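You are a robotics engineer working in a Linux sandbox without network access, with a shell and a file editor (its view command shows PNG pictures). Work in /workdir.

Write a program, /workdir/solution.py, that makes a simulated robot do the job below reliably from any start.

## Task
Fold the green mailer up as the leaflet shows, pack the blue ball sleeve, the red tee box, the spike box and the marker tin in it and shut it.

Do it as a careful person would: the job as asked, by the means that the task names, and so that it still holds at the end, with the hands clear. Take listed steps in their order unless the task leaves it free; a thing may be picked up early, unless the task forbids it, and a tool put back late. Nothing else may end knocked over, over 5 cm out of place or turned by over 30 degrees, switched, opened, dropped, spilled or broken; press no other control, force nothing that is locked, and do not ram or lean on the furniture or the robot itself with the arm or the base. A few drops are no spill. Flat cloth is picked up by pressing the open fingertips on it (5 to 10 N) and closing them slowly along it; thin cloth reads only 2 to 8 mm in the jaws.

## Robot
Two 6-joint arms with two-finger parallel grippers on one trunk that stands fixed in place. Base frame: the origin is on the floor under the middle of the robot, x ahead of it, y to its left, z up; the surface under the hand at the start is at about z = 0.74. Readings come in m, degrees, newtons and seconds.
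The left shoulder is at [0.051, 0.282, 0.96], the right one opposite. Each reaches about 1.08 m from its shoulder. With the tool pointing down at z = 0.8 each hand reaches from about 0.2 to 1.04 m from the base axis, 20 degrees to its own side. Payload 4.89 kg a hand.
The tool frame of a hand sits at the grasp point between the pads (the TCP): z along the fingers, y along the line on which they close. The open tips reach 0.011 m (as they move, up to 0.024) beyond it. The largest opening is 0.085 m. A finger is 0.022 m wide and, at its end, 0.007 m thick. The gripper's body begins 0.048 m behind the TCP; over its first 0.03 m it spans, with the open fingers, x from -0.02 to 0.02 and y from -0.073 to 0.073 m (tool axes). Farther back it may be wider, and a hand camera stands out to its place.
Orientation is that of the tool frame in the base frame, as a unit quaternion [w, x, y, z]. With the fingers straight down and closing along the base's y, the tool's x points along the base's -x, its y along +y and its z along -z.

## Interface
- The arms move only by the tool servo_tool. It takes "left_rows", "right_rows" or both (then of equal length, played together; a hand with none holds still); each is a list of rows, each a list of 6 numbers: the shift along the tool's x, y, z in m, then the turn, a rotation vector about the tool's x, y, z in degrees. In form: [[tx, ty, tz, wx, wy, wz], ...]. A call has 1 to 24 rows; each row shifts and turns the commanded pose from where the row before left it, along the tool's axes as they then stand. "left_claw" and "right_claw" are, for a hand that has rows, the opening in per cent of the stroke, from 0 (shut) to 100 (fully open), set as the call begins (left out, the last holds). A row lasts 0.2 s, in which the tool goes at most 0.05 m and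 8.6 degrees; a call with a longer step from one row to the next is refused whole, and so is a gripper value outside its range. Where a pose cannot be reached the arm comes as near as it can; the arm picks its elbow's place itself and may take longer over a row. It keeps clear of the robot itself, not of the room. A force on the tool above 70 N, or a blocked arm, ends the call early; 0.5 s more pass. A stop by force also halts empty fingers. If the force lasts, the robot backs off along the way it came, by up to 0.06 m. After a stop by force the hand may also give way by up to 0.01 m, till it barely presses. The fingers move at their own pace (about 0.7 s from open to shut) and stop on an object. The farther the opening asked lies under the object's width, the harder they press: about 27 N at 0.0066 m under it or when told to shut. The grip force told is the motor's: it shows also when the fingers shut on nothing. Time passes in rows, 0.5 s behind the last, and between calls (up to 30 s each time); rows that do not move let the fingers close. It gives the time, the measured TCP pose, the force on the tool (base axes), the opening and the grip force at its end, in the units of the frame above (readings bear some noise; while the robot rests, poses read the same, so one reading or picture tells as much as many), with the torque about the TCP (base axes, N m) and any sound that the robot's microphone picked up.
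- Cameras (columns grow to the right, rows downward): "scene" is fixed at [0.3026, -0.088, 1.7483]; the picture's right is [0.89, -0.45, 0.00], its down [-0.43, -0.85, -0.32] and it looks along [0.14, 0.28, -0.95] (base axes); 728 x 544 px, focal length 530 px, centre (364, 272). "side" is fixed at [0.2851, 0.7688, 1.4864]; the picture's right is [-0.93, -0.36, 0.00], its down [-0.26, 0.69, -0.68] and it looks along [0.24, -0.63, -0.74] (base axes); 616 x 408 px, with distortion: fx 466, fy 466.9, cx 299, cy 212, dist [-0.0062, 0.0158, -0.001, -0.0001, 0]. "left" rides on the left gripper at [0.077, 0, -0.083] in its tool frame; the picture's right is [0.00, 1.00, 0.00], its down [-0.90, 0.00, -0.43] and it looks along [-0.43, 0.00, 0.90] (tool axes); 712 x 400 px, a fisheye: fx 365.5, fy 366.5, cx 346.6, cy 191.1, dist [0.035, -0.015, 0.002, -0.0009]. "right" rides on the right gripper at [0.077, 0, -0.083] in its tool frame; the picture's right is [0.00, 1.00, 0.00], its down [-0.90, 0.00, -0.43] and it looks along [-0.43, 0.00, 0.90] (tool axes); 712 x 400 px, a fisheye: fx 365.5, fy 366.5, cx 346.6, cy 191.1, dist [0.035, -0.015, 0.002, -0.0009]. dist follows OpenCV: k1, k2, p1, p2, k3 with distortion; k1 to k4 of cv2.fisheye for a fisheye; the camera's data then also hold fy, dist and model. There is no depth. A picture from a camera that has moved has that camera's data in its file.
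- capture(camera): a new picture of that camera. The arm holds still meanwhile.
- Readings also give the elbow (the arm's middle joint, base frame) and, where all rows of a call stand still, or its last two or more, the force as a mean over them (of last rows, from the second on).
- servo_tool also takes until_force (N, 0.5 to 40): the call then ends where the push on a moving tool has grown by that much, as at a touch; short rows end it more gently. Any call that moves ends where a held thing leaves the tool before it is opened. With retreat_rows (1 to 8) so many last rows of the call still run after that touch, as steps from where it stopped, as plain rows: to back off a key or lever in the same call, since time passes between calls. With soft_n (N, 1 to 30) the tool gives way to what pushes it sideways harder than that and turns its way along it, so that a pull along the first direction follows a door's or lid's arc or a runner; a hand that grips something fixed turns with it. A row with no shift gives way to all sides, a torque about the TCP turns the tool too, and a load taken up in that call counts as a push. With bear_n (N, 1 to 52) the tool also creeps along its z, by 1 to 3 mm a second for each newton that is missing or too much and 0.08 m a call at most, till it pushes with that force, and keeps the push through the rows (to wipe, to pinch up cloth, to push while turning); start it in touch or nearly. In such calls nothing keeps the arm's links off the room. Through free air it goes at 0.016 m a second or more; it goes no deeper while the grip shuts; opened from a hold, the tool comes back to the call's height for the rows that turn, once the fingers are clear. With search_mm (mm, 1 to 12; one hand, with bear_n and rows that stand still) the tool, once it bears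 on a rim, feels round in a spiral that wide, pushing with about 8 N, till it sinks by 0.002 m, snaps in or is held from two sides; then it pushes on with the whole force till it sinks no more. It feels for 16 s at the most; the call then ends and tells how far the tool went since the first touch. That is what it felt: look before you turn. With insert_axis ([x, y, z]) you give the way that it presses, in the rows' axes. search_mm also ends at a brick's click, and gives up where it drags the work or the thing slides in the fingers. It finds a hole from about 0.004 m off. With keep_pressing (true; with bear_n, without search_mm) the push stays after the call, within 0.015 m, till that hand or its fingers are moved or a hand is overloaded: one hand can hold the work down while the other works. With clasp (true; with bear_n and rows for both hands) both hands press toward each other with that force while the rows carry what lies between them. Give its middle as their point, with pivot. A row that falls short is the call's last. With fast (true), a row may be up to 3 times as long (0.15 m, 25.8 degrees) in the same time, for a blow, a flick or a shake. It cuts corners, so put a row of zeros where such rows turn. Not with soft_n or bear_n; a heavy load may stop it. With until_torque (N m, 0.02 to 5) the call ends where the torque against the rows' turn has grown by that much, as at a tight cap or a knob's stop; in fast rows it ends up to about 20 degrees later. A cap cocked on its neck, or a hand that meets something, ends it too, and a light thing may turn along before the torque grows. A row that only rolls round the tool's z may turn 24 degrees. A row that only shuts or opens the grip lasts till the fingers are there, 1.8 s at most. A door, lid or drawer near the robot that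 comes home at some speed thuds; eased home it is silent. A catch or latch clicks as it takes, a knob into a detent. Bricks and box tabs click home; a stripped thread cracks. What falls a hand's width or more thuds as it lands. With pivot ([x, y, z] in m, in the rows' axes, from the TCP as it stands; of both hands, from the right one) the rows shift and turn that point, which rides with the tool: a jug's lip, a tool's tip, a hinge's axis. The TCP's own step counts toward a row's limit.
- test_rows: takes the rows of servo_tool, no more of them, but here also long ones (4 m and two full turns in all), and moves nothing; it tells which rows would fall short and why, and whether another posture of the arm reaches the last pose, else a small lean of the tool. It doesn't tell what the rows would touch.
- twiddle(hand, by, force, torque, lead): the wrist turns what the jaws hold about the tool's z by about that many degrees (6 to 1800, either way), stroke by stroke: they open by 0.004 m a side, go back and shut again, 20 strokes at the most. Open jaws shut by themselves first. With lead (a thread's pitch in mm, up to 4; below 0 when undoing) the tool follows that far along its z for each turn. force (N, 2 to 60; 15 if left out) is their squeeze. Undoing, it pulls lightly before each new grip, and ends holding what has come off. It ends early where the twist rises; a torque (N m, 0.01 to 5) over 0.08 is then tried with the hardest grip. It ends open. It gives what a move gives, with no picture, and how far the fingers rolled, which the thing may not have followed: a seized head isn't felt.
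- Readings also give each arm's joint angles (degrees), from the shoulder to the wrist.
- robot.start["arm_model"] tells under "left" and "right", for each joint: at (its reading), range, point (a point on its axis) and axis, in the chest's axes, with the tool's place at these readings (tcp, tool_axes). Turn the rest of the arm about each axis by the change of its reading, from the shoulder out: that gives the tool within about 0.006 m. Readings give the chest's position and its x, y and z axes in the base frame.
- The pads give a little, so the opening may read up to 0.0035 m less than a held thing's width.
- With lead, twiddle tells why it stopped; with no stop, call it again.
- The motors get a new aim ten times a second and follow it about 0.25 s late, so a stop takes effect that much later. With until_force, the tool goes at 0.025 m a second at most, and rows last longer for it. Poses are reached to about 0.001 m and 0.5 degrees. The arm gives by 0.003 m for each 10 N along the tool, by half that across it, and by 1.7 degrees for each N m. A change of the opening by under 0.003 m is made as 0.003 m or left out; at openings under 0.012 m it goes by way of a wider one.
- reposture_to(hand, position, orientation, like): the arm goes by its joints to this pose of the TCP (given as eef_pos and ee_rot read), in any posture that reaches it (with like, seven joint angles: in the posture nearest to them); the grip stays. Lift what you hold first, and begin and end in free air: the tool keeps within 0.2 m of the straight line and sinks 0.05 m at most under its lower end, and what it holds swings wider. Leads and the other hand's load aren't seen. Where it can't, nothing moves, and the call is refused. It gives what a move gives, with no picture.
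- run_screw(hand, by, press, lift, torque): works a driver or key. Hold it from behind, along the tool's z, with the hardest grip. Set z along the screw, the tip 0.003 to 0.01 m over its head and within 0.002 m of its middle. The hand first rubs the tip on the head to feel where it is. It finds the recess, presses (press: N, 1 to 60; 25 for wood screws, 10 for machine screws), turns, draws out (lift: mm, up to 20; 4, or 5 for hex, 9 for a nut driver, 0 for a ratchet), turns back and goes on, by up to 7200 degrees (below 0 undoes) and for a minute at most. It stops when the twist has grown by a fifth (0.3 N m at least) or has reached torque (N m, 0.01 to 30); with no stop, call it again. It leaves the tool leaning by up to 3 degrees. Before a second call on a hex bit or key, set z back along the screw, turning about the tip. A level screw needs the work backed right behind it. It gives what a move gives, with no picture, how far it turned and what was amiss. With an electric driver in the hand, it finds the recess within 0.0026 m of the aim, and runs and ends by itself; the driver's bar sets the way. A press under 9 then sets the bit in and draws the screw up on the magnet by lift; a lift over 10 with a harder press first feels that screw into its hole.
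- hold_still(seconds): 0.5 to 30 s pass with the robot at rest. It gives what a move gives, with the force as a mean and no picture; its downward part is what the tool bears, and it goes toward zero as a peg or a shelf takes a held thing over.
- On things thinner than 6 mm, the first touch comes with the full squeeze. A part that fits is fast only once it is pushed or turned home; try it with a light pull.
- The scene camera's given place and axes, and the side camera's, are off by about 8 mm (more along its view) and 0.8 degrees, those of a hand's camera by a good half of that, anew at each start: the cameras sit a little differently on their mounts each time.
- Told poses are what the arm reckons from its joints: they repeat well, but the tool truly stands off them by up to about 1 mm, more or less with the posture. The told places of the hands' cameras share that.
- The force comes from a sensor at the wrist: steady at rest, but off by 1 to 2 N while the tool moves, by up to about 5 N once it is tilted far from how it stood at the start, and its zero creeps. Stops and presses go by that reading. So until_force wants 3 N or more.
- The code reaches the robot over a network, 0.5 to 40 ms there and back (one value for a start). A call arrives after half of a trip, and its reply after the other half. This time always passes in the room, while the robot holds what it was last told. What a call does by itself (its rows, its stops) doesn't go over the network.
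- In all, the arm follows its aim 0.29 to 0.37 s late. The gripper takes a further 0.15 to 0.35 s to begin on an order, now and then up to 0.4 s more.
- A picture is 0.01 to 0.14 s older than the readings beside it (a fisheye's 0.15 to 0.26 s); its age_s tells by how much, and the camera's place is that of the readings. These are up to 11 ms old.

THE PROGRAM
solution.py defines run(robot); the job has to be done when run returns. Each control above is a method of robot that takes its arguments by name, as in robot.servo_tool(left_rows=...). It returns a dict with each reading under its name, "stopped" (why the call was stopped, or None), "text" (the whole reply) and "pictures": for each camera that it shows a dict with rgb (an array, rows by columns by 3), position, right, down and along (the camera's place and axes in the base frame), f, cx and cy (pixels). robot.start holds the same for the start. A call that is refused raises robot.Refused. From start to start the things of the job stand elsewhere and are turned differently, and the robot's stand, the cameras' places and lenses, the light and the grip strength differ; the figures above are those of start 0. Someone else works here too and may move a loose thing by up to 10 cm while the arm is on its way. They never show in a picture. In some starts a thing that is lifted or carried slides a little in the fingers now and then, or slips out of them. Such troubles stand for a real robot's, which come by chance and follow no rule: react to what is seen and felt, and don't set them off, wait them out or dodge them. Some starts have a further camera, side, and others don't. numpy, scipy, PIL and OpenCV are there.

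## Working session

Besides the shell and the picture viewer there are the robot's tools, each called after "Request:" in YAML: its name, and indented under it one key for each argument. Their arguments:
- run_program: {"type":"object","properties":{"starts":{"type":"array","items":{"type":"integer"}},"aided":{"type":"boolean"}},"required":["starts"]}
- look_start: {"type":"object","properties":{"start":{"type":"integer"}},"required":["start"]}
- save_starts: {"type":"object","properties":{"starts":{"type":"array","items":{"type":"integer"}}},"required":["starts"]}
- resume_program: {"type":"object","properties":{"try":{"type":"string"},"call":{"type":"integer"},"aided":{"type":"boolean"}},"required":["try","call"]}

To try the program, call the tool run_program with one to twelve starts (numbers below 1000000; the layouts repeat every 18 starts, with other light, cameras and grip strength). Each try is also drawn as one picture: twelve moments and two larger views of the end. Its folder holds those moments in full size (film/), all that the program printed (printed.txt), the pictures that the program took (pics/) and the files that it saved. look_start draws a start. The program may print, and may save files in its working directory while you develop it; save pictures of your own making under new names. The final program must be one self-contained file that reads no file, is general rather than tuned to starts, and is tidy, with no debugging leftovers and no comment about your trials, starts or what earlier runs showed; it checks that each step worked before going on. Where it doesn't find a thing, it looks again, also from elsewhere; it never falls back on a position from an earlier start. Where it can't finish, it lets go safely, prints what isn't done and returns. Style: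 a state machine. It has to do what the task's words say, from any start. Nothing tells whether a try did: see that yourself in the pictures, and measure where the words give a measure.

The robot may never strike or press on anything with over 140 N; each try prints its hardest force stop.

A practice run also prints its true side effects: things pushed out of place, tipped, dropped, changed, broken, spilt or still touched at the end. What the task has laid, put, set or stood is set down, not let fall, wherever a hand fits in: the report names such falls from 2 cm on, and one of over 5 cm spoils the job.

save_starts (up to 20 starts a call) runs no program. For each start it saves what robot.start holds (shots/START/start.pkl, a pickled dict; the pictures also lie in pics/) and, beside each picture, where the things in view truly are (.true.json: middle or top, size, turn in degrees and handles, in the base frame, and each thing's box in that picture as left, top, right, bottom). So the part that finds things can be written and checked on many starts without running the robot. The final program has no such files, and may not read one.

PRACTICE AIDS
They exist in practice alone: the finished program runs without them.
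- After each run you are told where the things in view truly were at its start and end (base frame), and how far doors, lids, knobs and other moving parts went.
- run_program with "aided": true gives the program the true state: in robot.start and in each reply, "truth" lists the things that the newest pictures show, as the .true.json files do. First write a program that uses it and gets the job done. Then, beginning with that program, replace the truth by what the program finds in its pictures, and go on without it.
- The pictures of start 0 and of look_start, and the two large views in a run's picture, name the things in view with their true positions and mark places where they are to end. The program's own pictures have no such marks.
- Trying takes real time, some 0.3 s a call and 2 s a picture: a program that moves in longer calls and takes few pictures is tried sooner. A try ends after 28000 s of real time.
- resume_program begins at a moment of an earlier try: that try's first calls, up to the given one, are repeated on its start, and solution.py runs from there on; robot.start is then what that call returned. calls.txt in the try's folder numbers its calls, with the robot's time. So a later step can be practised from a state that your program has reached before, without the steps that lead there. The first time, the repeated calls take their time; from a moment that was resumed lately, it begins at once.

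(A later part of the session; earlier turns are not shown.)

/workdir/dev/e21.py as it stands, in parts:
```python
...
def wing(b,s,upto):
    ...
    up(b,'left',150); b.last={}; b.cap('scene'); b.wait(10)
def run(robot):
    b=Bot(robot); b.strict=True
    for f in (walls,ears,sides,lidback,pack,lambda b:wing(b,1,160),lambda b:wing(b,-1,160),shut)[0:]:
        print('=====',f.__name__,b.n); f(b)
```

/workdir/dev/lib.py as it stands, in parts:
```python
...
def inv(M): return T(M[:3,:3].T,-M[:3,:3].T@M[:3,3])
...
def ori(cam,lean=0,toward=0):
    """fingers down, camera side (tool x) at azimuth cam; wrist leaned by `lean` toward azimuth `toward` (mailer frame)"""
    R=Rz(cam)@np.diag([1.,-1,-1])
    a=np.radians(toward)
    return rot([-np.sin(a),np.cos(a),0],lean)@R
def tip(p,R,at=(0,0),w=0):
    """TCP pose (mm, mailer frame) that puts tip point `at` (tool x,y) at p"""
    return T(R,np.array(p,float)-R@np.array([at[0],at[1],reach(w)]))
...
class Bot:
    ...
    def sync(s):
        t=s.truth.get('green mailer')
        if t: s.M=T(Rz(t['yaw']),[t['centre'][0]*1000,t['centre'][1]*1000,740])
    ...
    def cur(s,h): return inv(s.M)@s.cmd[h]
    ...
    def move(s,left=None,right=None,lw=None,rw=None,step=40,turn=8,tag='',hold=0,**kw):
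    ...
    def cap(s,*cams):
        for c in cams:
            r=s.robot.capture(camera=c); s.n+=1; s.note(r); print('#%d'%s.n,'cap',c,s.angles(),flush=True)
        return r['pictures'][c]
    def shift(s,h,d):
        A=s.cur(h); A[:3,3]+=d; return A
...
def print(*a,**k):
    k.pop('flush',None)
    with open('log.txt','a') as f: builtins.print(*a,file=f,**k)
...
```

```bash
cd /workdir/dev; cat geo.py mock.py t4.py off.py cam.py film.py mont.py mk.sh; sed -n '/===== lidback/,$p' ../runs/042_start4/log.txt; ls ../runs/042_start4 ../runs/042_start4/film
```

```text
import numpy as np, pickle, json, cv2
exec(open('/workdir/dev/lib.py').read()); exec(open('/workdir/dev/model.py').read())
def boxpts(x,y,z,step=4):
    g=[np.linspace(a,b,max(2,int(abs(b-a)/step)+1)) for a,b in (x,y,z)]
    G=np.stack(np.meshgrid(*g,indexing='ij'),-1); m=np.zeros(G.shape[:3],bool)
    m[[0,-1]]=1;m[:,[0,-1]]=1;m[:,:,[0,-1]]=1
    return G[m]
def bar(a,b,r,hx):
    a=np.array(a,float);b=np.array(b,float);L=np.linalg.norm(b-a);d=(b-a)/L;n=np.array([-d[1],d[0]])
    P=boxpts((-hx,hx),(-r,r),(-r*.7,L+r*.7),5); q=a+P[:,1:2]*n+P[:,2:3]*d
    return np.c_[P[:,0],q]
def cyl(r,z0,z1,step=8):
    a=np.linspace(0,2*np.pi,int(2*np.pi*r/step),endpoint=False)
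    return np.array([[r*np.cos(t),r*np.sin(t),z] for z in np.arange(z0,z1+1,step) for t in a])
_H={}
def hand(w):
    """dict part -> points in tool frame"""
    w=round(w)
    if w in _H: return _H[w]
    yf=w/2+7.5; zf=reach(w)-44.5; q=np.radians(46*(1-w/85)-7); de=(30.6+31.7*np.cos(q),54.9-138.4+31.7*np.sin(q))
    pad=boxpts((-11,11),(w/2,w/2+7),(zf+7,zf+44.5),3.5)
    link=np.vstack([bar((yf,zf),(yf+18,zf-6.5),6,13.5),bar((w/2+8,zf+16),(yf+6,zf),4,11),bar((yf+18,zf-6.5),de,5.5,13),bar((30.6,-83.5),de,6,13),bar((13.2,-77.5),(yf,zf),5,19.5)])
    body=np.vstack([cyl(37.5,-142,-104),boxpts((-30,30),(-42,42),(-104,-76),6),boxpts((-19,19),(-20,20),(-76,-64),6)])
    c=boxpts((-21,21),(-21,21),(-24,2),6)@Ry(-25.5).T+[77,0,-83]
    cam=np.vstack([c,boxpts((35,85),(-6,6),(-118,-104),6)])
    m=np.array([1,-1,1])
    _H[w]={'pad+':pad,'pad-':pad*m,'link':np.vstack([link,link*m]),'body':np.vstack([body,cyl(45,-290,-142,12)]),'cam':cam}
    return _H[w]
def panel_dist(P,Tn,poly):
    Q=(P-Tn[:3,3])@Tn[:3,:3]; poly=np.array(poly,float); e=np.roll(poly,-1,0)-poly
    n=np.c_[e[:,1],-e[:,0]]; n/=np.linalg.norm(n,axis=1)[:,None]
    d=((Q[:,None,:2]-poly)*n).sum(-1).max(1); h=abs(Q[:,2])-1.5
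    return np.where((d<0)&(h<0),np.maximum(d,h),np.hypot(np.maximum(d,0),np.maximum(h,0)))
def clear(X,w,A,lim=12,skip=()):
    out={};F=frames(A)
    for part,P in hand(w).items():
        P=P@X[:3,:3].T+X[:3,3]
        for n in PANELS:
            if n in skip: continue
            d=panel_dist(P,F[n],PANELS[n][3]).min()
            if d<lim: out[part+':'+n]=round(d,1)
        if P[:,2].min()<lim: out[part+':table']=round(P[:,2].min(),1)
    return out
def handhand(X,w,Y,v):
    from scipy.spatial import cKDTree
    P=np.vstack(list(hand(w).values()))@X[:3,:3].T+X[:3,3];Q=np.vstack(list(hand(v).values()))@Y[:3,:3].T+Y[:3,3]
    return cKDTree(P).query(Q[::2])[0].min()
def draw(A,hands,views=((0,0),(90,0),(0,90),(35,30)),sc=1.0,c=(0,0,90),size=(460,400)):
    ims=[]
    for az,el in views:
        R=Rz(az); r=R@[1,0,0]; f=R@Rx(-el)@[0,1,0]; up=np.cross(r,f)
        pr=lambda P:np.c_[size[0]/2+sc*(P-c)@r,size[1]/2-sc*(P-c)@up].astype(np.int32)
        im=np.full((size[1],size[0],3),255,np.uint8)
        for (X,w),col in zip(hands,((200,0,0),(0,0,200),(200,120,0),(120,0,200))):
            for p in pr(np.vstack(list(hand(w).values()))@X[:3,:3].T+X[:3,3]):
                if 0<=p[0]<size[0] and 0<=p[1]<size[1]: im[p[1],p[0]]=col
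        for n,Tn in frames(A).items():
            P=np.array([[u,v,0] for u,v in PANELS[n][3]])@Tn[:3,:3].T+Tn[:3,3]
            cv2.polylines(im,[pr(P)],True,(0,140,0),1,cv2.LINE_AA)
        ims.append(im)
    return np.hstack(ims)
# ---- arm
_S=pickle.load(open('/workdir/shots/4/start.pkl','rb'))['arm_model']
def arm_fk(h,q):
    m=_S[h]; G=np.eye(4); pts=[];ax=[]
    for i in range(7):
        p=np.array(m['point'][i])*1000+[0,0,960]; a=np.array(m['axis'][i])
        pts.append((G@np.append(p,1))[:3]); ax.append(G[:3,:3]@a)
        if i==2: continue
        R=rot(a,q[i]-m['at'][i]+1e-12); G=G@T(R,p-R@p)
    return G@T(np.array(m['tool_axes']).T,np.array(m['tcp'])*1000+[0,0,960]),np.array(pts),np.array(ax)
def arm_ik(h,X):
    """joint angles in the start's posture, or None"""
    s=1 if h=='left' else -1
    z=X[:3,2]; W=X[:3,3]-242.1*z; d=W[:2]-[60,420*s]; r=np.hypot(*d)
    if r<135: return None
    az=np.arctan2(d[1],d[0])+s*np.arcsin(134/r)
    e=np.array([np.cos(az),np.sin(az),0]); n=np.array([-e[1],e[0],0])
    a=np.cross(z,n); a=a/np.linalg.norm(a)
    P=W-100*a; x=(P-[60,420*s,0])@e; y=P[2]-960; D=np.hypot(x,y)
    c=(D*D-425**2-392.2**2)/(2*425*392.2)
    if abs(c)>1: return None
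    el=np.arccos(c); sh=np.arctan2(x,y)-np.arctan2(392.2*np.sin(el),425+392.2*np.cos(el))
    w1=np.degrees(sh+el-np.arctan2(-a[2],a@e))
    w2=90+s*np.degrees(np.arcsin(z@n))
    q=np.array([-s*np.degrees(az),np.degrees(sh),0,np.degrees(el),w1,w2,0])
    Y=arm_fk(h,q)[0]; D=Y[:3,:3].T@X[:3,:3]; q[6]=-s*np.degrees(np.arctan2(D[1,0],D[0,0]))
    return q
if __name__=='__main__':
    for h in HANDS:
        for q in ([10,20,0,90,100,70,30],[35.8,34.3,0,112.6,153,81.6,-53.7],[2.7,34.3,0,61,59.2,88.4,-87.8]):
            X=arm_fk(h,q)[0]; print(h,q,arm_ik(h,X))
    from PIL import Image
    Image.fromarray(draw(dict(B=90,F=90,eBL=90,eFL=90,oL=90,tL=60,iL=60),[(tip([-50,0,45],ori(-90),w=55),55),(tip([195,0,3],ori(0,10,0)),0)])).save('/workdir/v/a.png')
"""dry run: records every pose, checks IK and hand-hand distance"""
import sys
exec(open('off.py').read())
class Mock:
    def __init__(s,st):
        s.start=pickle.load(open('/workdir/shots/%d/start.pkl'%st,'rb')); s.t=0; s.n=0; s.rec=[]
        tr={}
        import glob
        for f in glob.glob('/workdir/shots/%d/pics/*.true.json'%st):
            j=json.load(open(f)); 
            for t in (j if isinstance(j,list) else j.get('things',[])): tr[t['name']]=t
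        s.start['truth']=list(tr.values()); s.tr=s.start['truth']
        s.X={h:T(quat_R(s.start[h+'_ee_rot']),np.array(s.start[h+'_eef_pos'])*1000) for h in HANDS}; s.w={h:85 for h in HANDS}
    def rep(s):
        r=dict(t=s.t,stopped=None,text='',truth=[],pictures={c:None for c in ('scene','side','left','right')})
        for h in HANDS:
            q=Rot.from_matrix(s.X[h][:3,:3]).as_quat(); r[h+'_ee_rot']=[q[3],*q[:3]]; r[h+'_eef_pos']=s.X[h][:3,3]/1000
            r[h+'_contact_force']=[30,30,0] if 0 else [0,0,0]; r[h+'_gripper_width']=s.w[h]/1000; r[h+'_finger_force']=0
        return r
    def servo_tool(s,**k):
        n=max(len(k.get(h+'_rows',[])) for h in HANDS); s.n+=1
        for h in HANDS:
            if h+'_claw' in k: s.w[h]=k[h+'_claw']*.85
        for i in range(n):
            for h in HANDS:
                if h+'_rows' in k:
                    r=np.array(k[h+'_rows'][i]); assert np.linalg.norm(r[:3])<=.05 and np.linalg.norm(r[3:])<=8.6
                    s.X[h]=s.X[h]@T(Rot.from_rotvec(r[3:],degrees=True).as_matrix(),r[:3]*1000)
            s.rec.append((s.n,dict(s.X),dict(s.w),s.bot.M.copy(),s.stage))
        s.t+=n*.2+.5; return s.rep()
    def hold_still(s,seconds): s.t+=seconds; s.n+=1; return s.rep()
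    def capture(s,camera): s.n+=1; return s.rep()
exec(open('mock.py').read()); exec(open('e21.py').read())
need=lambda *a:None
_p=print
import io,contextlib
m=Mock(int(sys.argv[1])); b=Bot(m); m.bot=b; b.sync=lambda:None
TAGS={}
_mv=b.move
def mv(*a,**k):
    TAGS[m.n+1]=k.get('tag'); return _mv(*a,**k)
b.move=mv
ST=[('walls',walls,{}),('ears',ears,dict(B=88,F=88)),('sides',sides,dict(B=89,F=89,eBL=90,eBR=90,eFL=90,eFR=90)),('lidback',lidback,None),('pack',pack,0),('wR',lambda b:wing(b,1,160),0),('wL',lambda b:wing(b,-1,160),0),('shut',shut,0)]
for n,f,A in ST:
    m.stage=n
    with contextlib.redirect_stdout(io.StringIO()): f(b)
    _p(n,m.n,round(m.t))
BOX=dict(B=89,F=89,eBL=90,eBR=90,eFL=90,eFR=90,oR=90,tR=81,iR=99,oL=90,tL=81,iL=99)
AS={'walls':None,'ears':dict(B=88,F=88),'sides':ST[2][2],'lidback':BOX,'pack':dict(BOX,lid=-24,tuck=52),'wR':dict(BOX,lid=-24,tuck=52),'wL':dict(BOX,lid=-24,tuck=52,wR=92),'shut':None}

import collections
out=collections.OrderedDict()
def note(key,n,v):
    o=out.setdefault(key,[n,n,v]); o[1]=n; o[2]=min(o[2],v)
for n,X,w,M,st in m.rec:
    for h in HANDS:
        q=arm_ik(h,X[h]); W=X[h][:3,3]-242*X[h][:3,2]; r=np.hypot(W[0]-60,W[1]-(420 if h=='left' else -420))
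        if q is None: note((st,h,'noik'),n,0)
        else:
            if abs(q[6])>160: note((st,h,'roll'),n,-abs(q[6]))
            if r<280: note((st,h,'near'),n,r)
            if r>870: note((st,h,'far'),n,-r)
        if AS[st]:
            for k,v in cl(inv(M)@X[h],w[h],AS[st],3,skip=('base','eBL','eBR','eFL','eFR','oL','oR','iL','iR','tL','tR') if st in('ears','sides') else ('eBL','eBR','eFL','eFR')).items():
                if not k.startswith('pad') or st in('pack',): note((st,h,k,n//12),n,v)
    if np.linalg.norm(X['left'][:3,3]-X['right'][:3,3])<300:
        d=handhand(X['left'],w['left'],X['right'],w['right'])
        if d<25: note((st,'hh',n//6),n,d)
for k,v in out.items(): _p(*k[:3],'%d-%d %.0f'%tuple(v),TAGS.get(v[0]))
exec(open('/workdir/dev/geo.py').read().split("if __name__")[0].replace("exec(open('/workdir/dev/lib.py').read())","exec(open('/workdir/dev/lib.py').read().split('import builtins')[0])")); exec(open('/workdir/dev/prim.py').read()); exec(open('/workdir/dev/side.py').read())
from PIL import Image
def cl(X,w,A,lim=6,skip=()): return {k:float(v) for k,v in clear(X,w,A,lim,skip).items()}
import numpy as np, json, cv2
from PIL import Image
def load(path):
    c=json.load(open(path[:-4]+'.json'))
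    for k in ('position','right','down','along','dist'):
        if k in c: c[k]=np.array(c[k],float)
    c['rgb']=np.array(Image.open(path).convert('RGB'))
    return c
def project(c,P):
    P=np.asarray(P,float)
    Q=(P-c['position'])@np.array([c['right'],c['down'],c['along']]).T
    x,y,z=Q[...,0],Q[...,1],Q[...,2]
    m=c.get('model')
    if m=='fisheye':
        r=np.hypot(x,y)+1e-12; th=np.arctan2(r,z); k=c['dist']; t2=th*th
        d=th*(1+t2*(k[0]+t2*(k[1]+t2*(k[2]+t2*k[3]))))
        a,b=x/r*d,y/r*d
    else:
        a,b=x/z,y/z
        if m=='radial':
            k1,k2,p1,p2,k3=c['dist']; r2=a*a+b*b; g=1+r2*(k1+r2*(k2+r2*k3))
            a,b=a*g+2*p1*a*b+p2*(r2+2*a*a), b*g+p1*(r2+2*b*b)+2*p2*a*b
    return np.stack([c['cx']+c['f']*a,c['cy']+c.get('fy',c['f'])*b],-1)
import sys,glob,numpy as np,cv2
from PIL import Image
run=sorted(glob.glob('/workdir/runs/*'))[-1] if sys.argv[1]=='-' else glob.glob('/workdir/runs/%03d_*'%int(sys.argv[1]))[0]
fs=sorted(glob.glob(run+'/film/*.png'))
box=tuple(map(int,sys.argv[2].split(','))) if len(sys.argv)>2 else None
ims=[]
for f in fs:
    im=Image.open(f).convert('RGB')
    if box: im=im.crop(box)
    im=np.array(im.resize((400,int(400*im.size[1]/im.size[0])),Image.LANCZOS)); cv2.putText(im,f.split('/')[-1][:-4],(3,16),0,0.55,(255,0,0),2); ims.append(im)
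Image.fromarray(np.vstack([np.hstack(ims[i:i+4]) for i in range(0,len(ims),4)])).save('/workdir/v/a.png')
import sys,glob,numpy as np,cv2
from PIL import Image
# usage: mont.py run [first] [last] [cols]
run=sorted(glob.glob('/workdir/runs/*'))[-1] if sys.argv[1]=='-' else glob.glob('/workdir/runs/%03d_*'%int(sys.argv[1]))[0]
fs=[f for f in sorted(glob.glob(run+'/pics/*.png'),key=lambda f:int(f.split('/')[-1].split('_')[0])) if not f.split('/')[-1].startswith('000')]
a=int(sys.argv[2]) if len(sys.argv)>2 else 0; b=int(sys.argv[3]) if len(sys.argv)>3 else 999
cols=int(sys.argv[4]) if len(sys.argv)>4 else 3
fs=fs[a:b]; W,H=(600,338) if cols>2 else (712,400)
ims=[]
for f in fs:
    im=Image.open(f).convert('RGB')
    im=np.array(im.resize((W,H),Image.LANCZOS)); cv2.putText(im,f.split('/')[-1][:-4],(3,16),0,0.55,(255,0,0),2); ims.append(im)
while len(ims)%cols: ims.append(np.zeros_like(ims[0]))
Image.fromarray(np.vstack([np.hstack(ims[i:i+cols]) for i in range(0,len(ims),cols)])).save('/workdir/v/a.png'); print(run,len(fs))
#!/bin/bash
cat /workdir/dev/lib.py "$@" > /workdir/solution.py; python3 -m py_compile /workdir/solution.py
echo 'print("\n"*0,end="")' >/dev/null
===== lidback 137
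#139 slide t316 R [182.6  42.3  28.3] F[-0.4  0.4  0.5] w9.6 g28 B=88 F=90 tL? | 85 45 2 y-1 t0
#139 slid t316 tL? | -0 0 2 y-0 t0
#140 over t319 L [-30.1  57.5 209. ] F[1.  0.1 0.6] w60.4 g0 tuck=5 tL? iL? | -0 0 2 y-0 t0
#141 pinch t321 L [-30.3  57.5 203. ] F[0.8 1.  0.6] w2.7 g24 lid=2 tuck=2 tL? iL? | -0 0 1 y-0 t0
#142 lidback t323 L [-30.6 124.3 158.1] F[2.8 3.7 7.8] w2.7 g24 lid=-47 tuck=93 tL? iL? | -0 -1 2 y-0 t0
#143 wait t330 tL? iL? | -0 -1 2 y-0 t0 (l7)
#144 ease t331 L [-30.9  89.4 190.5] F[-0.2  0.7  1. ] w2.7 g24 B=91 lid=-26 tuck=52 tL? iL? | -0 0 2 y-0 t0
#145 open t333 L [-30.8  88.7 192. ] F[ 1.1 -0.3 -1. ] w40.0 g0 tL? iL? | -0 0 2 y-0 t0
#146 off t334 L [-30.6  64.2 240.2] F[ 1.7 -1.1 -0.6] w40.0 g0 tL? iL? | -0 0 2 y-0 t0
#149 top press t339 L [-104.     0.3   67.1] F[ 0.4 -1.2 16.7] w0.0 g19 eBL=90 eFL=90 tL=80 iL=99 | -0 0 2 y-0 t0 heard: click, click
#152 cap scene eBL=90 eFL=90 eFR=90 oL=90 tL=80 tR=82 iL=99 iR=98 | -0 0 1 y-0 t0
===== pack 152
blue ball sleeve [0.135, 0.046, 0.046] [215.  59.  32.] 70.99999999999999
#153 at blue ball sleeve t345 R [215.7  58.8  37. ] F[-0.3  0.4  0.2] w64.3 g0 eBR=90 oR=90 | -0 0 1 y-0 t0 (l16)
#154 grip t347 R [215.7  58.6  33.2] F[-0.3  1.3  2.7] w45.2 g28 | -0 0 1 y-0 t0 (l15)
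#155 over t353 R [ 0.2  0.1 34.1] F[ 0.   0.3 -1.3] w45.2 g28 B=91 F=90 | -1 10 1 y6 t0 (l17)
   STOP 156 stopped in row 3 (right hand): the force on the tool changed by as much as was asked; the commanded pose now lies on the row's line, as far along as the tool got
#156 down t354 R [ 0.5 -0.4 27.8] F[-0.1  0.4  0.2] w45.2 g28 | -1 10 1 y6 t0 stopped in row 3 (right hand): the force on the tool changed by as much as was asked; the commanded pose now lies on the row's line, as far along as the tool go
#157 open t356 R [ 0.5 -0.4 29. ] F[0.2 0.2 0.3] w51.6 g0 | -1 10 1 y6 t0
#159 behind t361 R [ -0.1 -35.6  58. ] F[12.6 -2.3 52.2] w0.0 g19 | -3 10 1 y5 t0 (l4)
#160 push t362 R [-2.3 -5.  57. ] F[  5.7 -18.7  50.1] w0.0 g19 F=91 | -13 36 1 y13 t0 (l8)
   STOP 161 stopped in row 2 (right hand): the force on the tool passed its limit at 70 N (the readings are from after the stop); the commanded pose is now the measured one
#161 ABORT t363 L [-106.4    1.2   69.5] F[1.6 0.2 1.2] w0.0 g23 R [-1.  -1.3 48.3] F[ 3.8 -0.1  9. ] w0.0 g19 | -10 35 1 y13 t0 stopped in row 2 (right hand): the force on the tool passed its limit at 70 N (the readings are from after the stop); the commanded pose is now the measured one
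../runs/042_start4:
calls.txt
film
film.png
log.txt
pics
printed.txt
solution.py

../runs/042_start4/film:
00_0s.png
01_29s.png
02_54s.png
03_78s.png
04_99s.png
05_125s.png
06_160s.png
07_184s.png
08_230s.png
09_272s.png
10_330s.png
11_363s.png
```

View /workdir/v/leaf.png

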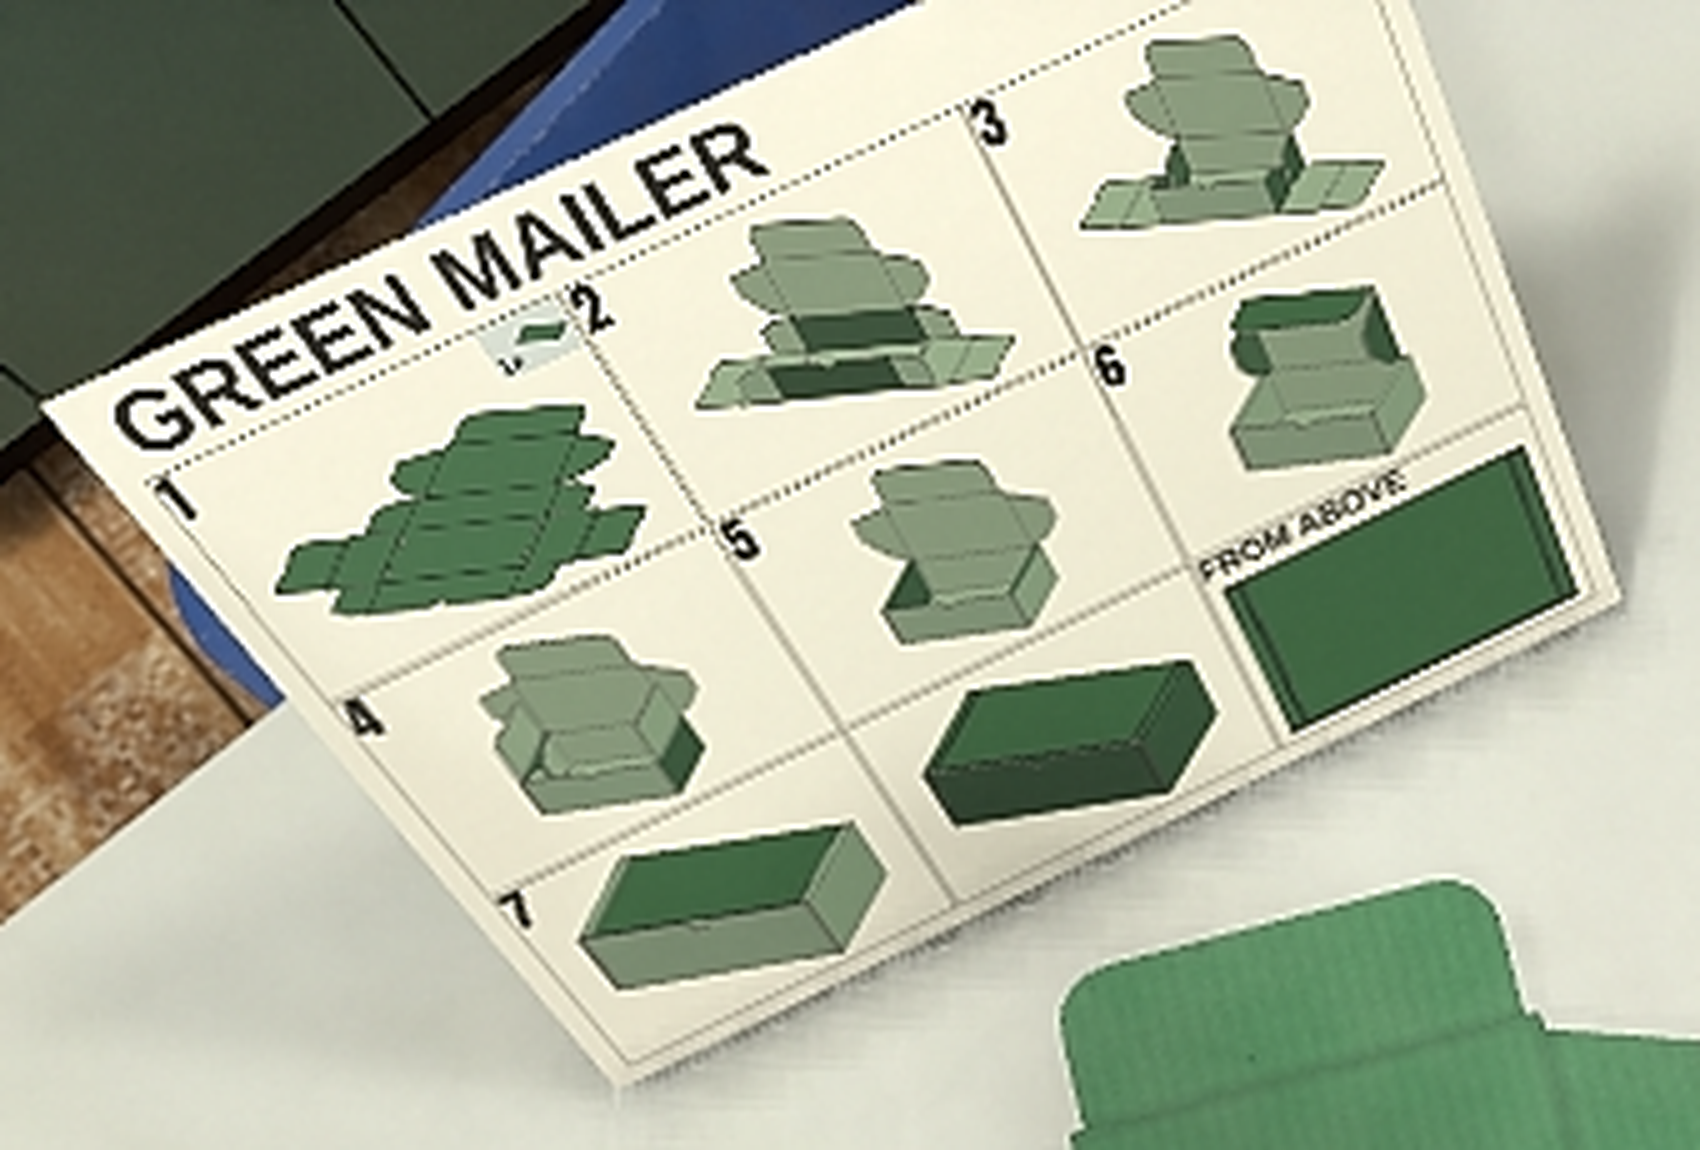

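View /workdir/runs/042_start4/film.png

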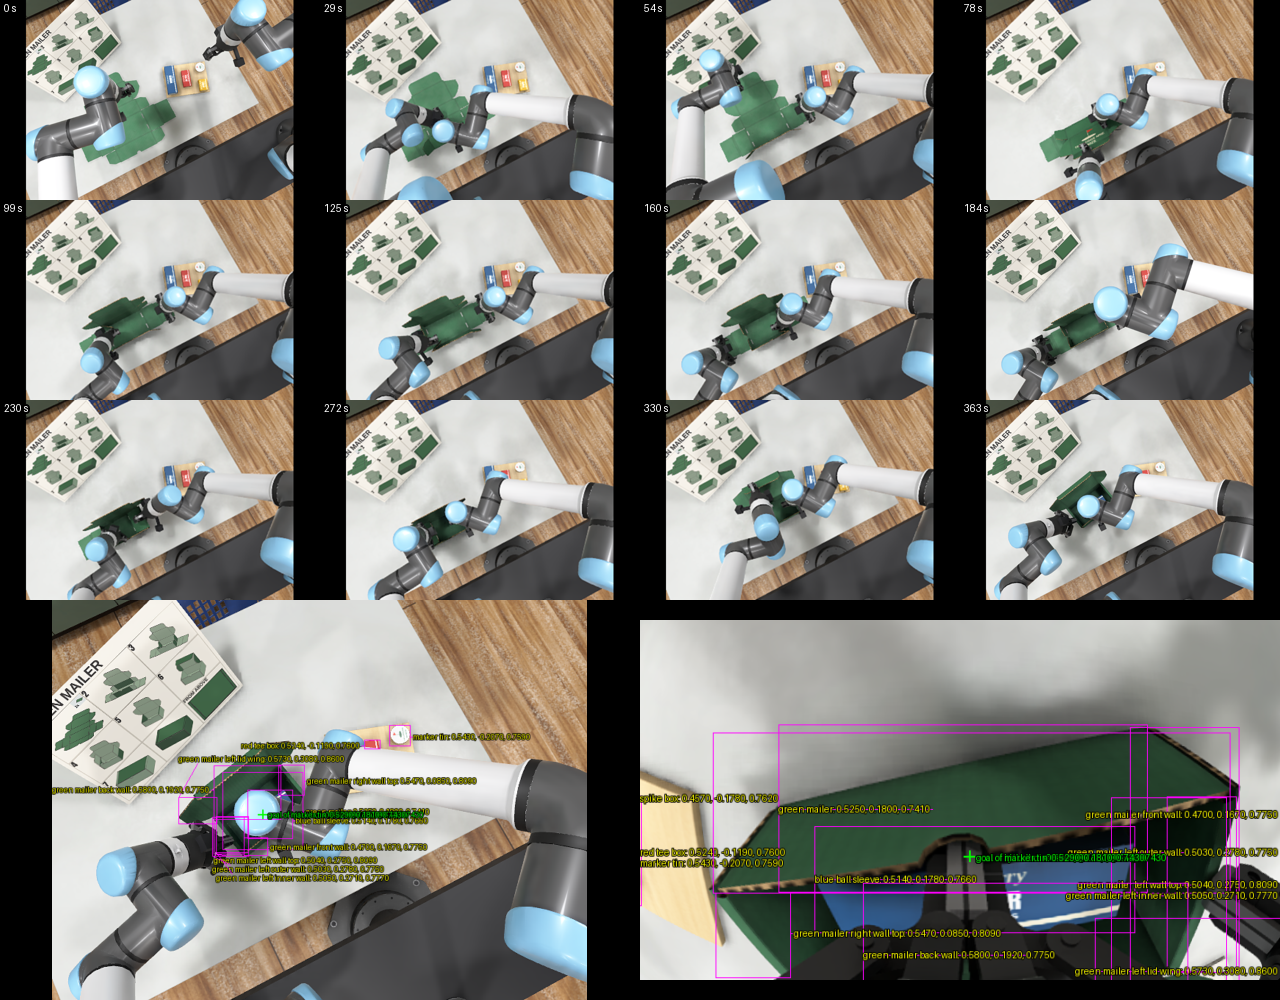

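```bash
cd /workdir/runs/042_start4; tail -32 calls.txt | cut -c1-200; ls pics; cat printed.txt | tail -5; cd /workdir/dev; python t4.py 4 2>&1 | tail -50
```

```text
130 303.0 s servo_tool
131 304.6 s servo_tool
132 305.2 s servo_tool
133 306.4 s servo_tool
134 307.8 s servo_tool
135 310.5 s servo_tool
136 311.8 s servo_tool
137 311.8 s capture
138 314.8 s servo_tool
139 316.4 s servo_tool
140 318.7 s servo_tool
141 321.1 s servo_tool
142 323.4 s servo_tool
143 329.9 s hold_still
144 331.3 s servo_tool
145 333.3 s servo_tool
146 334.4 s servo_tool
147 336.8 s servo_tool
148 337.8 s servo_tool
149 339.2 s servo_tool
150 341.3 s servo_tool
151 342.7 s servo_tool
152 342.7 s capture
153 344.9 s servo_tool
154 347.4 s servo_tool
155 352.9 s servo_tool
156 354.2 s servo_tool
157 356.0 s servo_tool
158 357.2 s servo_tool
159 360.7 s servo_tool
160 362.5 s servo_tool
161 363.3 s servo_tool
000_left.json
000_left.png
000_right.json
000_right.png
000_scene.json
000_scene.png
000_side.json
000_side.png
051_scene.json
051_scene.png
087_scene.json
087_scene.png
168_scene.json
168_scene.png
184_scene.json
184_scene.png
lidback 218 365
pack 251 429
wR 259 454
wL 267 478
shut 291 523
walls hh 4 29-29 15 F
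walls hh 5 31-31 24 back
walls left near 66-74 255 swing
ears left near 83-83 272 None
ears right link:tuck 102-102 3 B up
sides left near 106-106 273 l
sides left link:F 108-119 2 press
sides left link:F 120-131 2 edge+
sides left link:F 132-143 2 free
sides hh 22 137-137 15 p2
sides left link:F 144-153 2 V75,55 w45
sides hh 30 185-185 9 p2
lidback right link:oR 204-215 -2 None
lidback right link:tR 204-215 -1 None
lidback right link:iR 204-215 -1 None
lidback right body:wR 205-205 -1 slide
lidback right link:wR 205-205 -2 slide
lidback left link:tuck 207-211 -2 pinch
lidback left body:tuck 208-210 -1 lidback
lidback left link:lid 208-208 1 lidback
lidback left link:wL 214-215 -1 None
lidback left link:wL 216-217 -1 None
pack left pad+:oL 219-227 -1 at blue ball sleeve
pack left pad+:tL 219-227 -1 at blue ball sleeve
pack left pad+:iL 219-227 1 at blue ball sleeve
pack left pad-:oL 219-227 -1 at blue ball sleeve
pack left pad-:tL 219-227 -1 at blue ball sleeve
pack left pad-:iL 219-227 1 at blue ball sleeve
pack left pad+:oL 228-239 -1 at spike box
pack left pad+:tL 228-239 -1 at spike box
pack left pad+:iL 228-239 1 at spike box
pack left pad-:oL 228-239 -1 at spike box
pack left pad-:tL 228-239 -1 at spike box
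pack left pad-:iL 228-239 1 at spike box
pack hh 38 230-233 17 over
pack left pad+:oL 240-249 -1 down
pack left pad+:tL 240-249 -1 down
pack left pad+:iL 240-249 1 down
pack left pad-:oL 240-249 -1 down
pack left pad-:tL 240-249 -1 down
pack left pad-:iL 240-249 1 down
pack right link:F 248-248 2 open
wR left link:tuck 253-257 1 pinch
wL right link:tuck 261-263 1 pinch
wL right link:tuck 265-265 1 off
```

```bash
cd /workdir/dev; python - <<'E'
s=open('e21.py').read()
i=s.index("GOODS={"); j=s.index("WINGK=")
new='''
def holder(b):
    RH=ori(180,28,180); w=56
    b.move(left=[tip([-200,-20,280],ori(180)),tip([-104,-14,120],RH,w=w)],lw=w,step=49,tag=None)
    b.move(left=[tip([-103,-14,78],RH,w=w)],tag=None); b.move(left=tip([-103,-14,66],RH,w=w),step=3,hold=1,tag='top press')
    b.move(rw=30,hold=3,tag=None); b.move(right=[b.shift('right',[0,-20,0]),b.shift('right',[0,-20,45]),b.shift('right',[20,-45,100])],tag='off')
    b.last={}; b.cap('scene')
GOODS={'blue ball sleeve':(46,46,15,0,(0,0,3)),'spike box':(56,26,14,-90,(-14,-19,3)),'marker tin':(48,20,12,-90,(26,-19,3)),'red tee box':(40,22,10,0,(-30,-15,29))}
def pack(b):
    for n,(wd,ht,grip,cam,to) in GOODS.items():
        b.sync()
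        t=b.truth[n]; p=(inv(b.M)@np.append(np.array(t['centre'])*1000,1))[:3]; yaw=t['yaw']-np.degrees(np.arctan2(b.M[1,0],b.M[0,0]))
        print(n,t['size'],p,yaw)
        long=yaw+(0 if t['size'][0]>=t['size'][1] else 90)
        c=long+(90 if cam else 0); c=(c+150)%180-150
        if 'tin' in n: c=-90
        R=ori(c); z=9+ht-grip
        b.move(right=[tip([230,-70,140],b.cur('right')[:3,:3]),tip([230,-70,140],R,w=wd),tip([p[0],p[1],140],R,w=wd),tip([p[0],p[1],z],R,w=wd)],rw=wd+18,step=49,tag='at '+n)
        b.move(rw=wd-8,hold=3,tag='grip')
        R2=ori(cam); z=to[2]+ht-grip
        b.move(right=[b.shift('right',[0,0,30]),tip([p[0]+20,-70,125],R,w=wd)],step=45,tag='lift')
        b.move(right=[tip([200,-70,125],R2,w=wd),tip([to[0],-30,125],R2,w=wd)],step=45,tag='carry')
        b.move(right=[tip([to[0],min(to[1],-8),100],R2,w=wd),tip([to[0],to[1],z+25],R2,w=wd),tip([to[0],to[1],z+6],R2,w=wd)],step=30,tag='over')
        R=R2
        b.move(right=tip([to[0],to[1],z-3],R,w=wd),step=3,until_force=4,tag='down')
        b.move(rw=wd+5,hold=3,tag='open'); b.move(right=[tip([to[0],to[1],65],R,w=wd),tip([to[0],-22,110],R,w=wd)],tag='up')
        if 'sleeve' in n:
            R=ori(-90,3,-90)
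            b.move(right=[tip([0,-38,100],R),tip([0,-38,34],R)],rw=0,step=40,tag='behind')
            b.move(right=tip([0,9-11+1,34],R),step=8,hold=1,tag='push')
            b.move(right=[tip([0,-15,34],R),tip([0,-20,120],R)],tag=None)
        if 'spike' in n:
            b.move(right=[tip([28,-19,90],R),tip([28,-19,14],R)],rw=0,step=40,tag='beside')
            b.move(right=tip([-39+28+7,-19,14],R),step=8,hold=1,tag='push')
            b.move(right=[tip([6,-19,14],R),tip([6,-21,120],R)],tag=None)
        b.cap('right')
        t=b.truth[n]; print('  ->',(inv(b.M)@np.append(np.array(t['centre'])*1000,1))[:3],t['yaw'],t.get('tilt'))
    b.move(right=tip([220,-20,200],ori(0)),left=tip([-140,-20,160],ori(180,25,180)),step=49,tag='clear'); b.last={}; b.cap('scene')
'''
s=s[:i]+new+s[j:]
s=s[:s.index("def run(robot)")]+'''def run(robot):
    b=Bot(robot); b.strict=True; b.cap('scene'); b.sync()
    for f in (holder,pack,lambda b:wing(b,1,160),lambda b:wing(b,-1,160),shut)[0:]:
        print('=====',f.__name__,b.n); b.sync(); f(b); b.cap('side')
'''
open('e22.py','w').write(s)
E
./mk.sh model.py prim.py side.py e22.py
```

```text
(no output)
```

Request:
resume_program:
  try: "042_start4"
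  call: 146
  aided: true

```text
start 4: the program ran to its end; ended at 536 s after 96 calls; force stops 0; side effects: none; picture: runs/043_start4/film.png
truly, at the start (base frame, m): green mailer middle [0.429, 0.252, 0.741], turned -90.0 degrees; blue ball sleeve middle [0.549, -0.045, 0.772], turned -19.0 degrees; green mailer inside top [0.433, 0.252, 0.743], turned -90.0 degrees; red tee box middle [0.524, -0.119, 0.76], turned -19.0 degrees; spike box middle [0.457, -0.178, 0.762], turned -19.0 degrees; marker tin middle [0.543, -0.207, 0.759], turned -19.0 degrees; prize goods board middle [0.524, -0.119, 0.744], turned -19.0 degrees; green mailer back wall middle [0.519, 0.252, 0.741], turned to -0.0 degrees (shut 90.0, open 0.0); green mailer right back ear middle [0.518, 0.13, 0.741], turned to 0.0 degrees (shut 90.0, open 0.0); green mailer lid middle [0.608, 0.253, 0.741], turned to -0.0 degrees (shut 90.0, open 0.0); green mailer right lid wing middle [0.608, 0.138, 0.741], turned to 0.0 degrees (shut 90.0, open 0.0); green mailer right outer wall middle [0.43, 0.118, 0.741], turned to -0.0 degrees (shut 90.0, open 0.0); green mailer right wall top middle [0.43, 0.081, 0.741], turned to 0.0 degrees (shut 90.0, open 0.0); green mailer left back ear middle [0.517, 0.375, 0.741], turned to 0.0 degrees (shut 90.0, open 0.0); green mailer tuck flap middle [0.692, 0.253, 0.741], turned to -0.0 degrees (shut 90.0, open 0.0); green mailer right inner wall middle [0.43, 0.044, 0.741], turned to 0.0 degrees (shut 90.0, open 0.0)
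truly, at the end (base frame, m): green mailer middle [0.507, 0.17, 0.741], turned -90.0 degrees; blue ball sleeve middle [0.538, 0.171, 0.766], turned 90.0 degrees; green mailer inside top [0.511, 0.17, 0.743], turned -90.0 degrees; red tee box middle [0.49, 0.201, 0.78], turned 89.0 degrees; spike box middle [0.485, 0.216, 0.756], turned -89.0 degrees; marker tin middle [0.487, 0.145, 0.753], turned -19.0 degrees; green mailer tuck flap middle [0.443, 0.17, 0.864], turned to 47.1 degrees (shut 90.0, open 0.0); green mailer lid middle [0.517, 0.17, 0.84], turned to 54.4 degrees (shut 90.0, open 0.0); green mailer left lid wing middle [0.503, 0.259, 0.819], turned to 92.5 degrees (shut 90.0, open 0.0); green mailer front wall middle [0.451, 0.17, 0.775], turned to 90.9 degrees (shut 90.0, open 0.0); green mailer right lid wing middle [0.503, 0.082, 0.819], turned to 92.2 degrees (shut 90.0, open 0.0); green mailer left wall top middle [0.507, 0.268, 0.809], turned to 80.6 degrees (shut 90.0, open 0.0); green mailer right wall top middle [0.508, 0.073, 0.809], turned to 82.5 degrees (shut 90.0, open 0.0); green mailer left front ear middle [0.477, 0.268, 0.773], turned to 89.5 degrees (shut 90.0, open 0.0); green mailer right front ear middle [0.477, 0.073, 0.773], turned to 89.5 degrees (shut 90.0, open 0.0); green mailer left inner wall middle [0.507, 0.264, 0.777], turned to 98.7 degrees (shut 90.0, open 0.0)
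truly, parts that move: green mailer back wall turns from 90 (shut) to 0 (open) degrees: -0 at the start, -0 to 147.4 on the way, 91.2 at the end; green mailer right back ear turns from 90 (shut) to 0 (open) degrees: 0 at the start, -26.9 to 151.1 on the way, 89.5 at the end; green mailer lid turns from 90 (shut) to 0 (open) degrees: -0 at the start, -47.7 to 87.4 on the way, 54.4 at the end; green mailer right lid wing turns from 90 (shut) to 0 (open) degrees: 0 at the start, 0 to 155.6 on the way, 92.2 at the end; green mailer right outer wall turns from 90 (shut) to 0 (open) degrees: -0 at the start, -0.9 to 90.3 on the way, 89.6 at the end; green mailer right wall top turns from 90 (shut) to 0 (open) degrees: 0 at the start, -0.5 to 97.9 on the way, 82.5 at the end; green mailer left back ear turns from 90 (shut) to 0 (open) degrees: 0 at the start, -12 to 148.7 on the way, 89.5 at the end; green mailer tuck flap turns from 90 (shut) to 0 (open) degrees: -0 at the start, -40 to 105.7 on the way, 47.1 at the end
```

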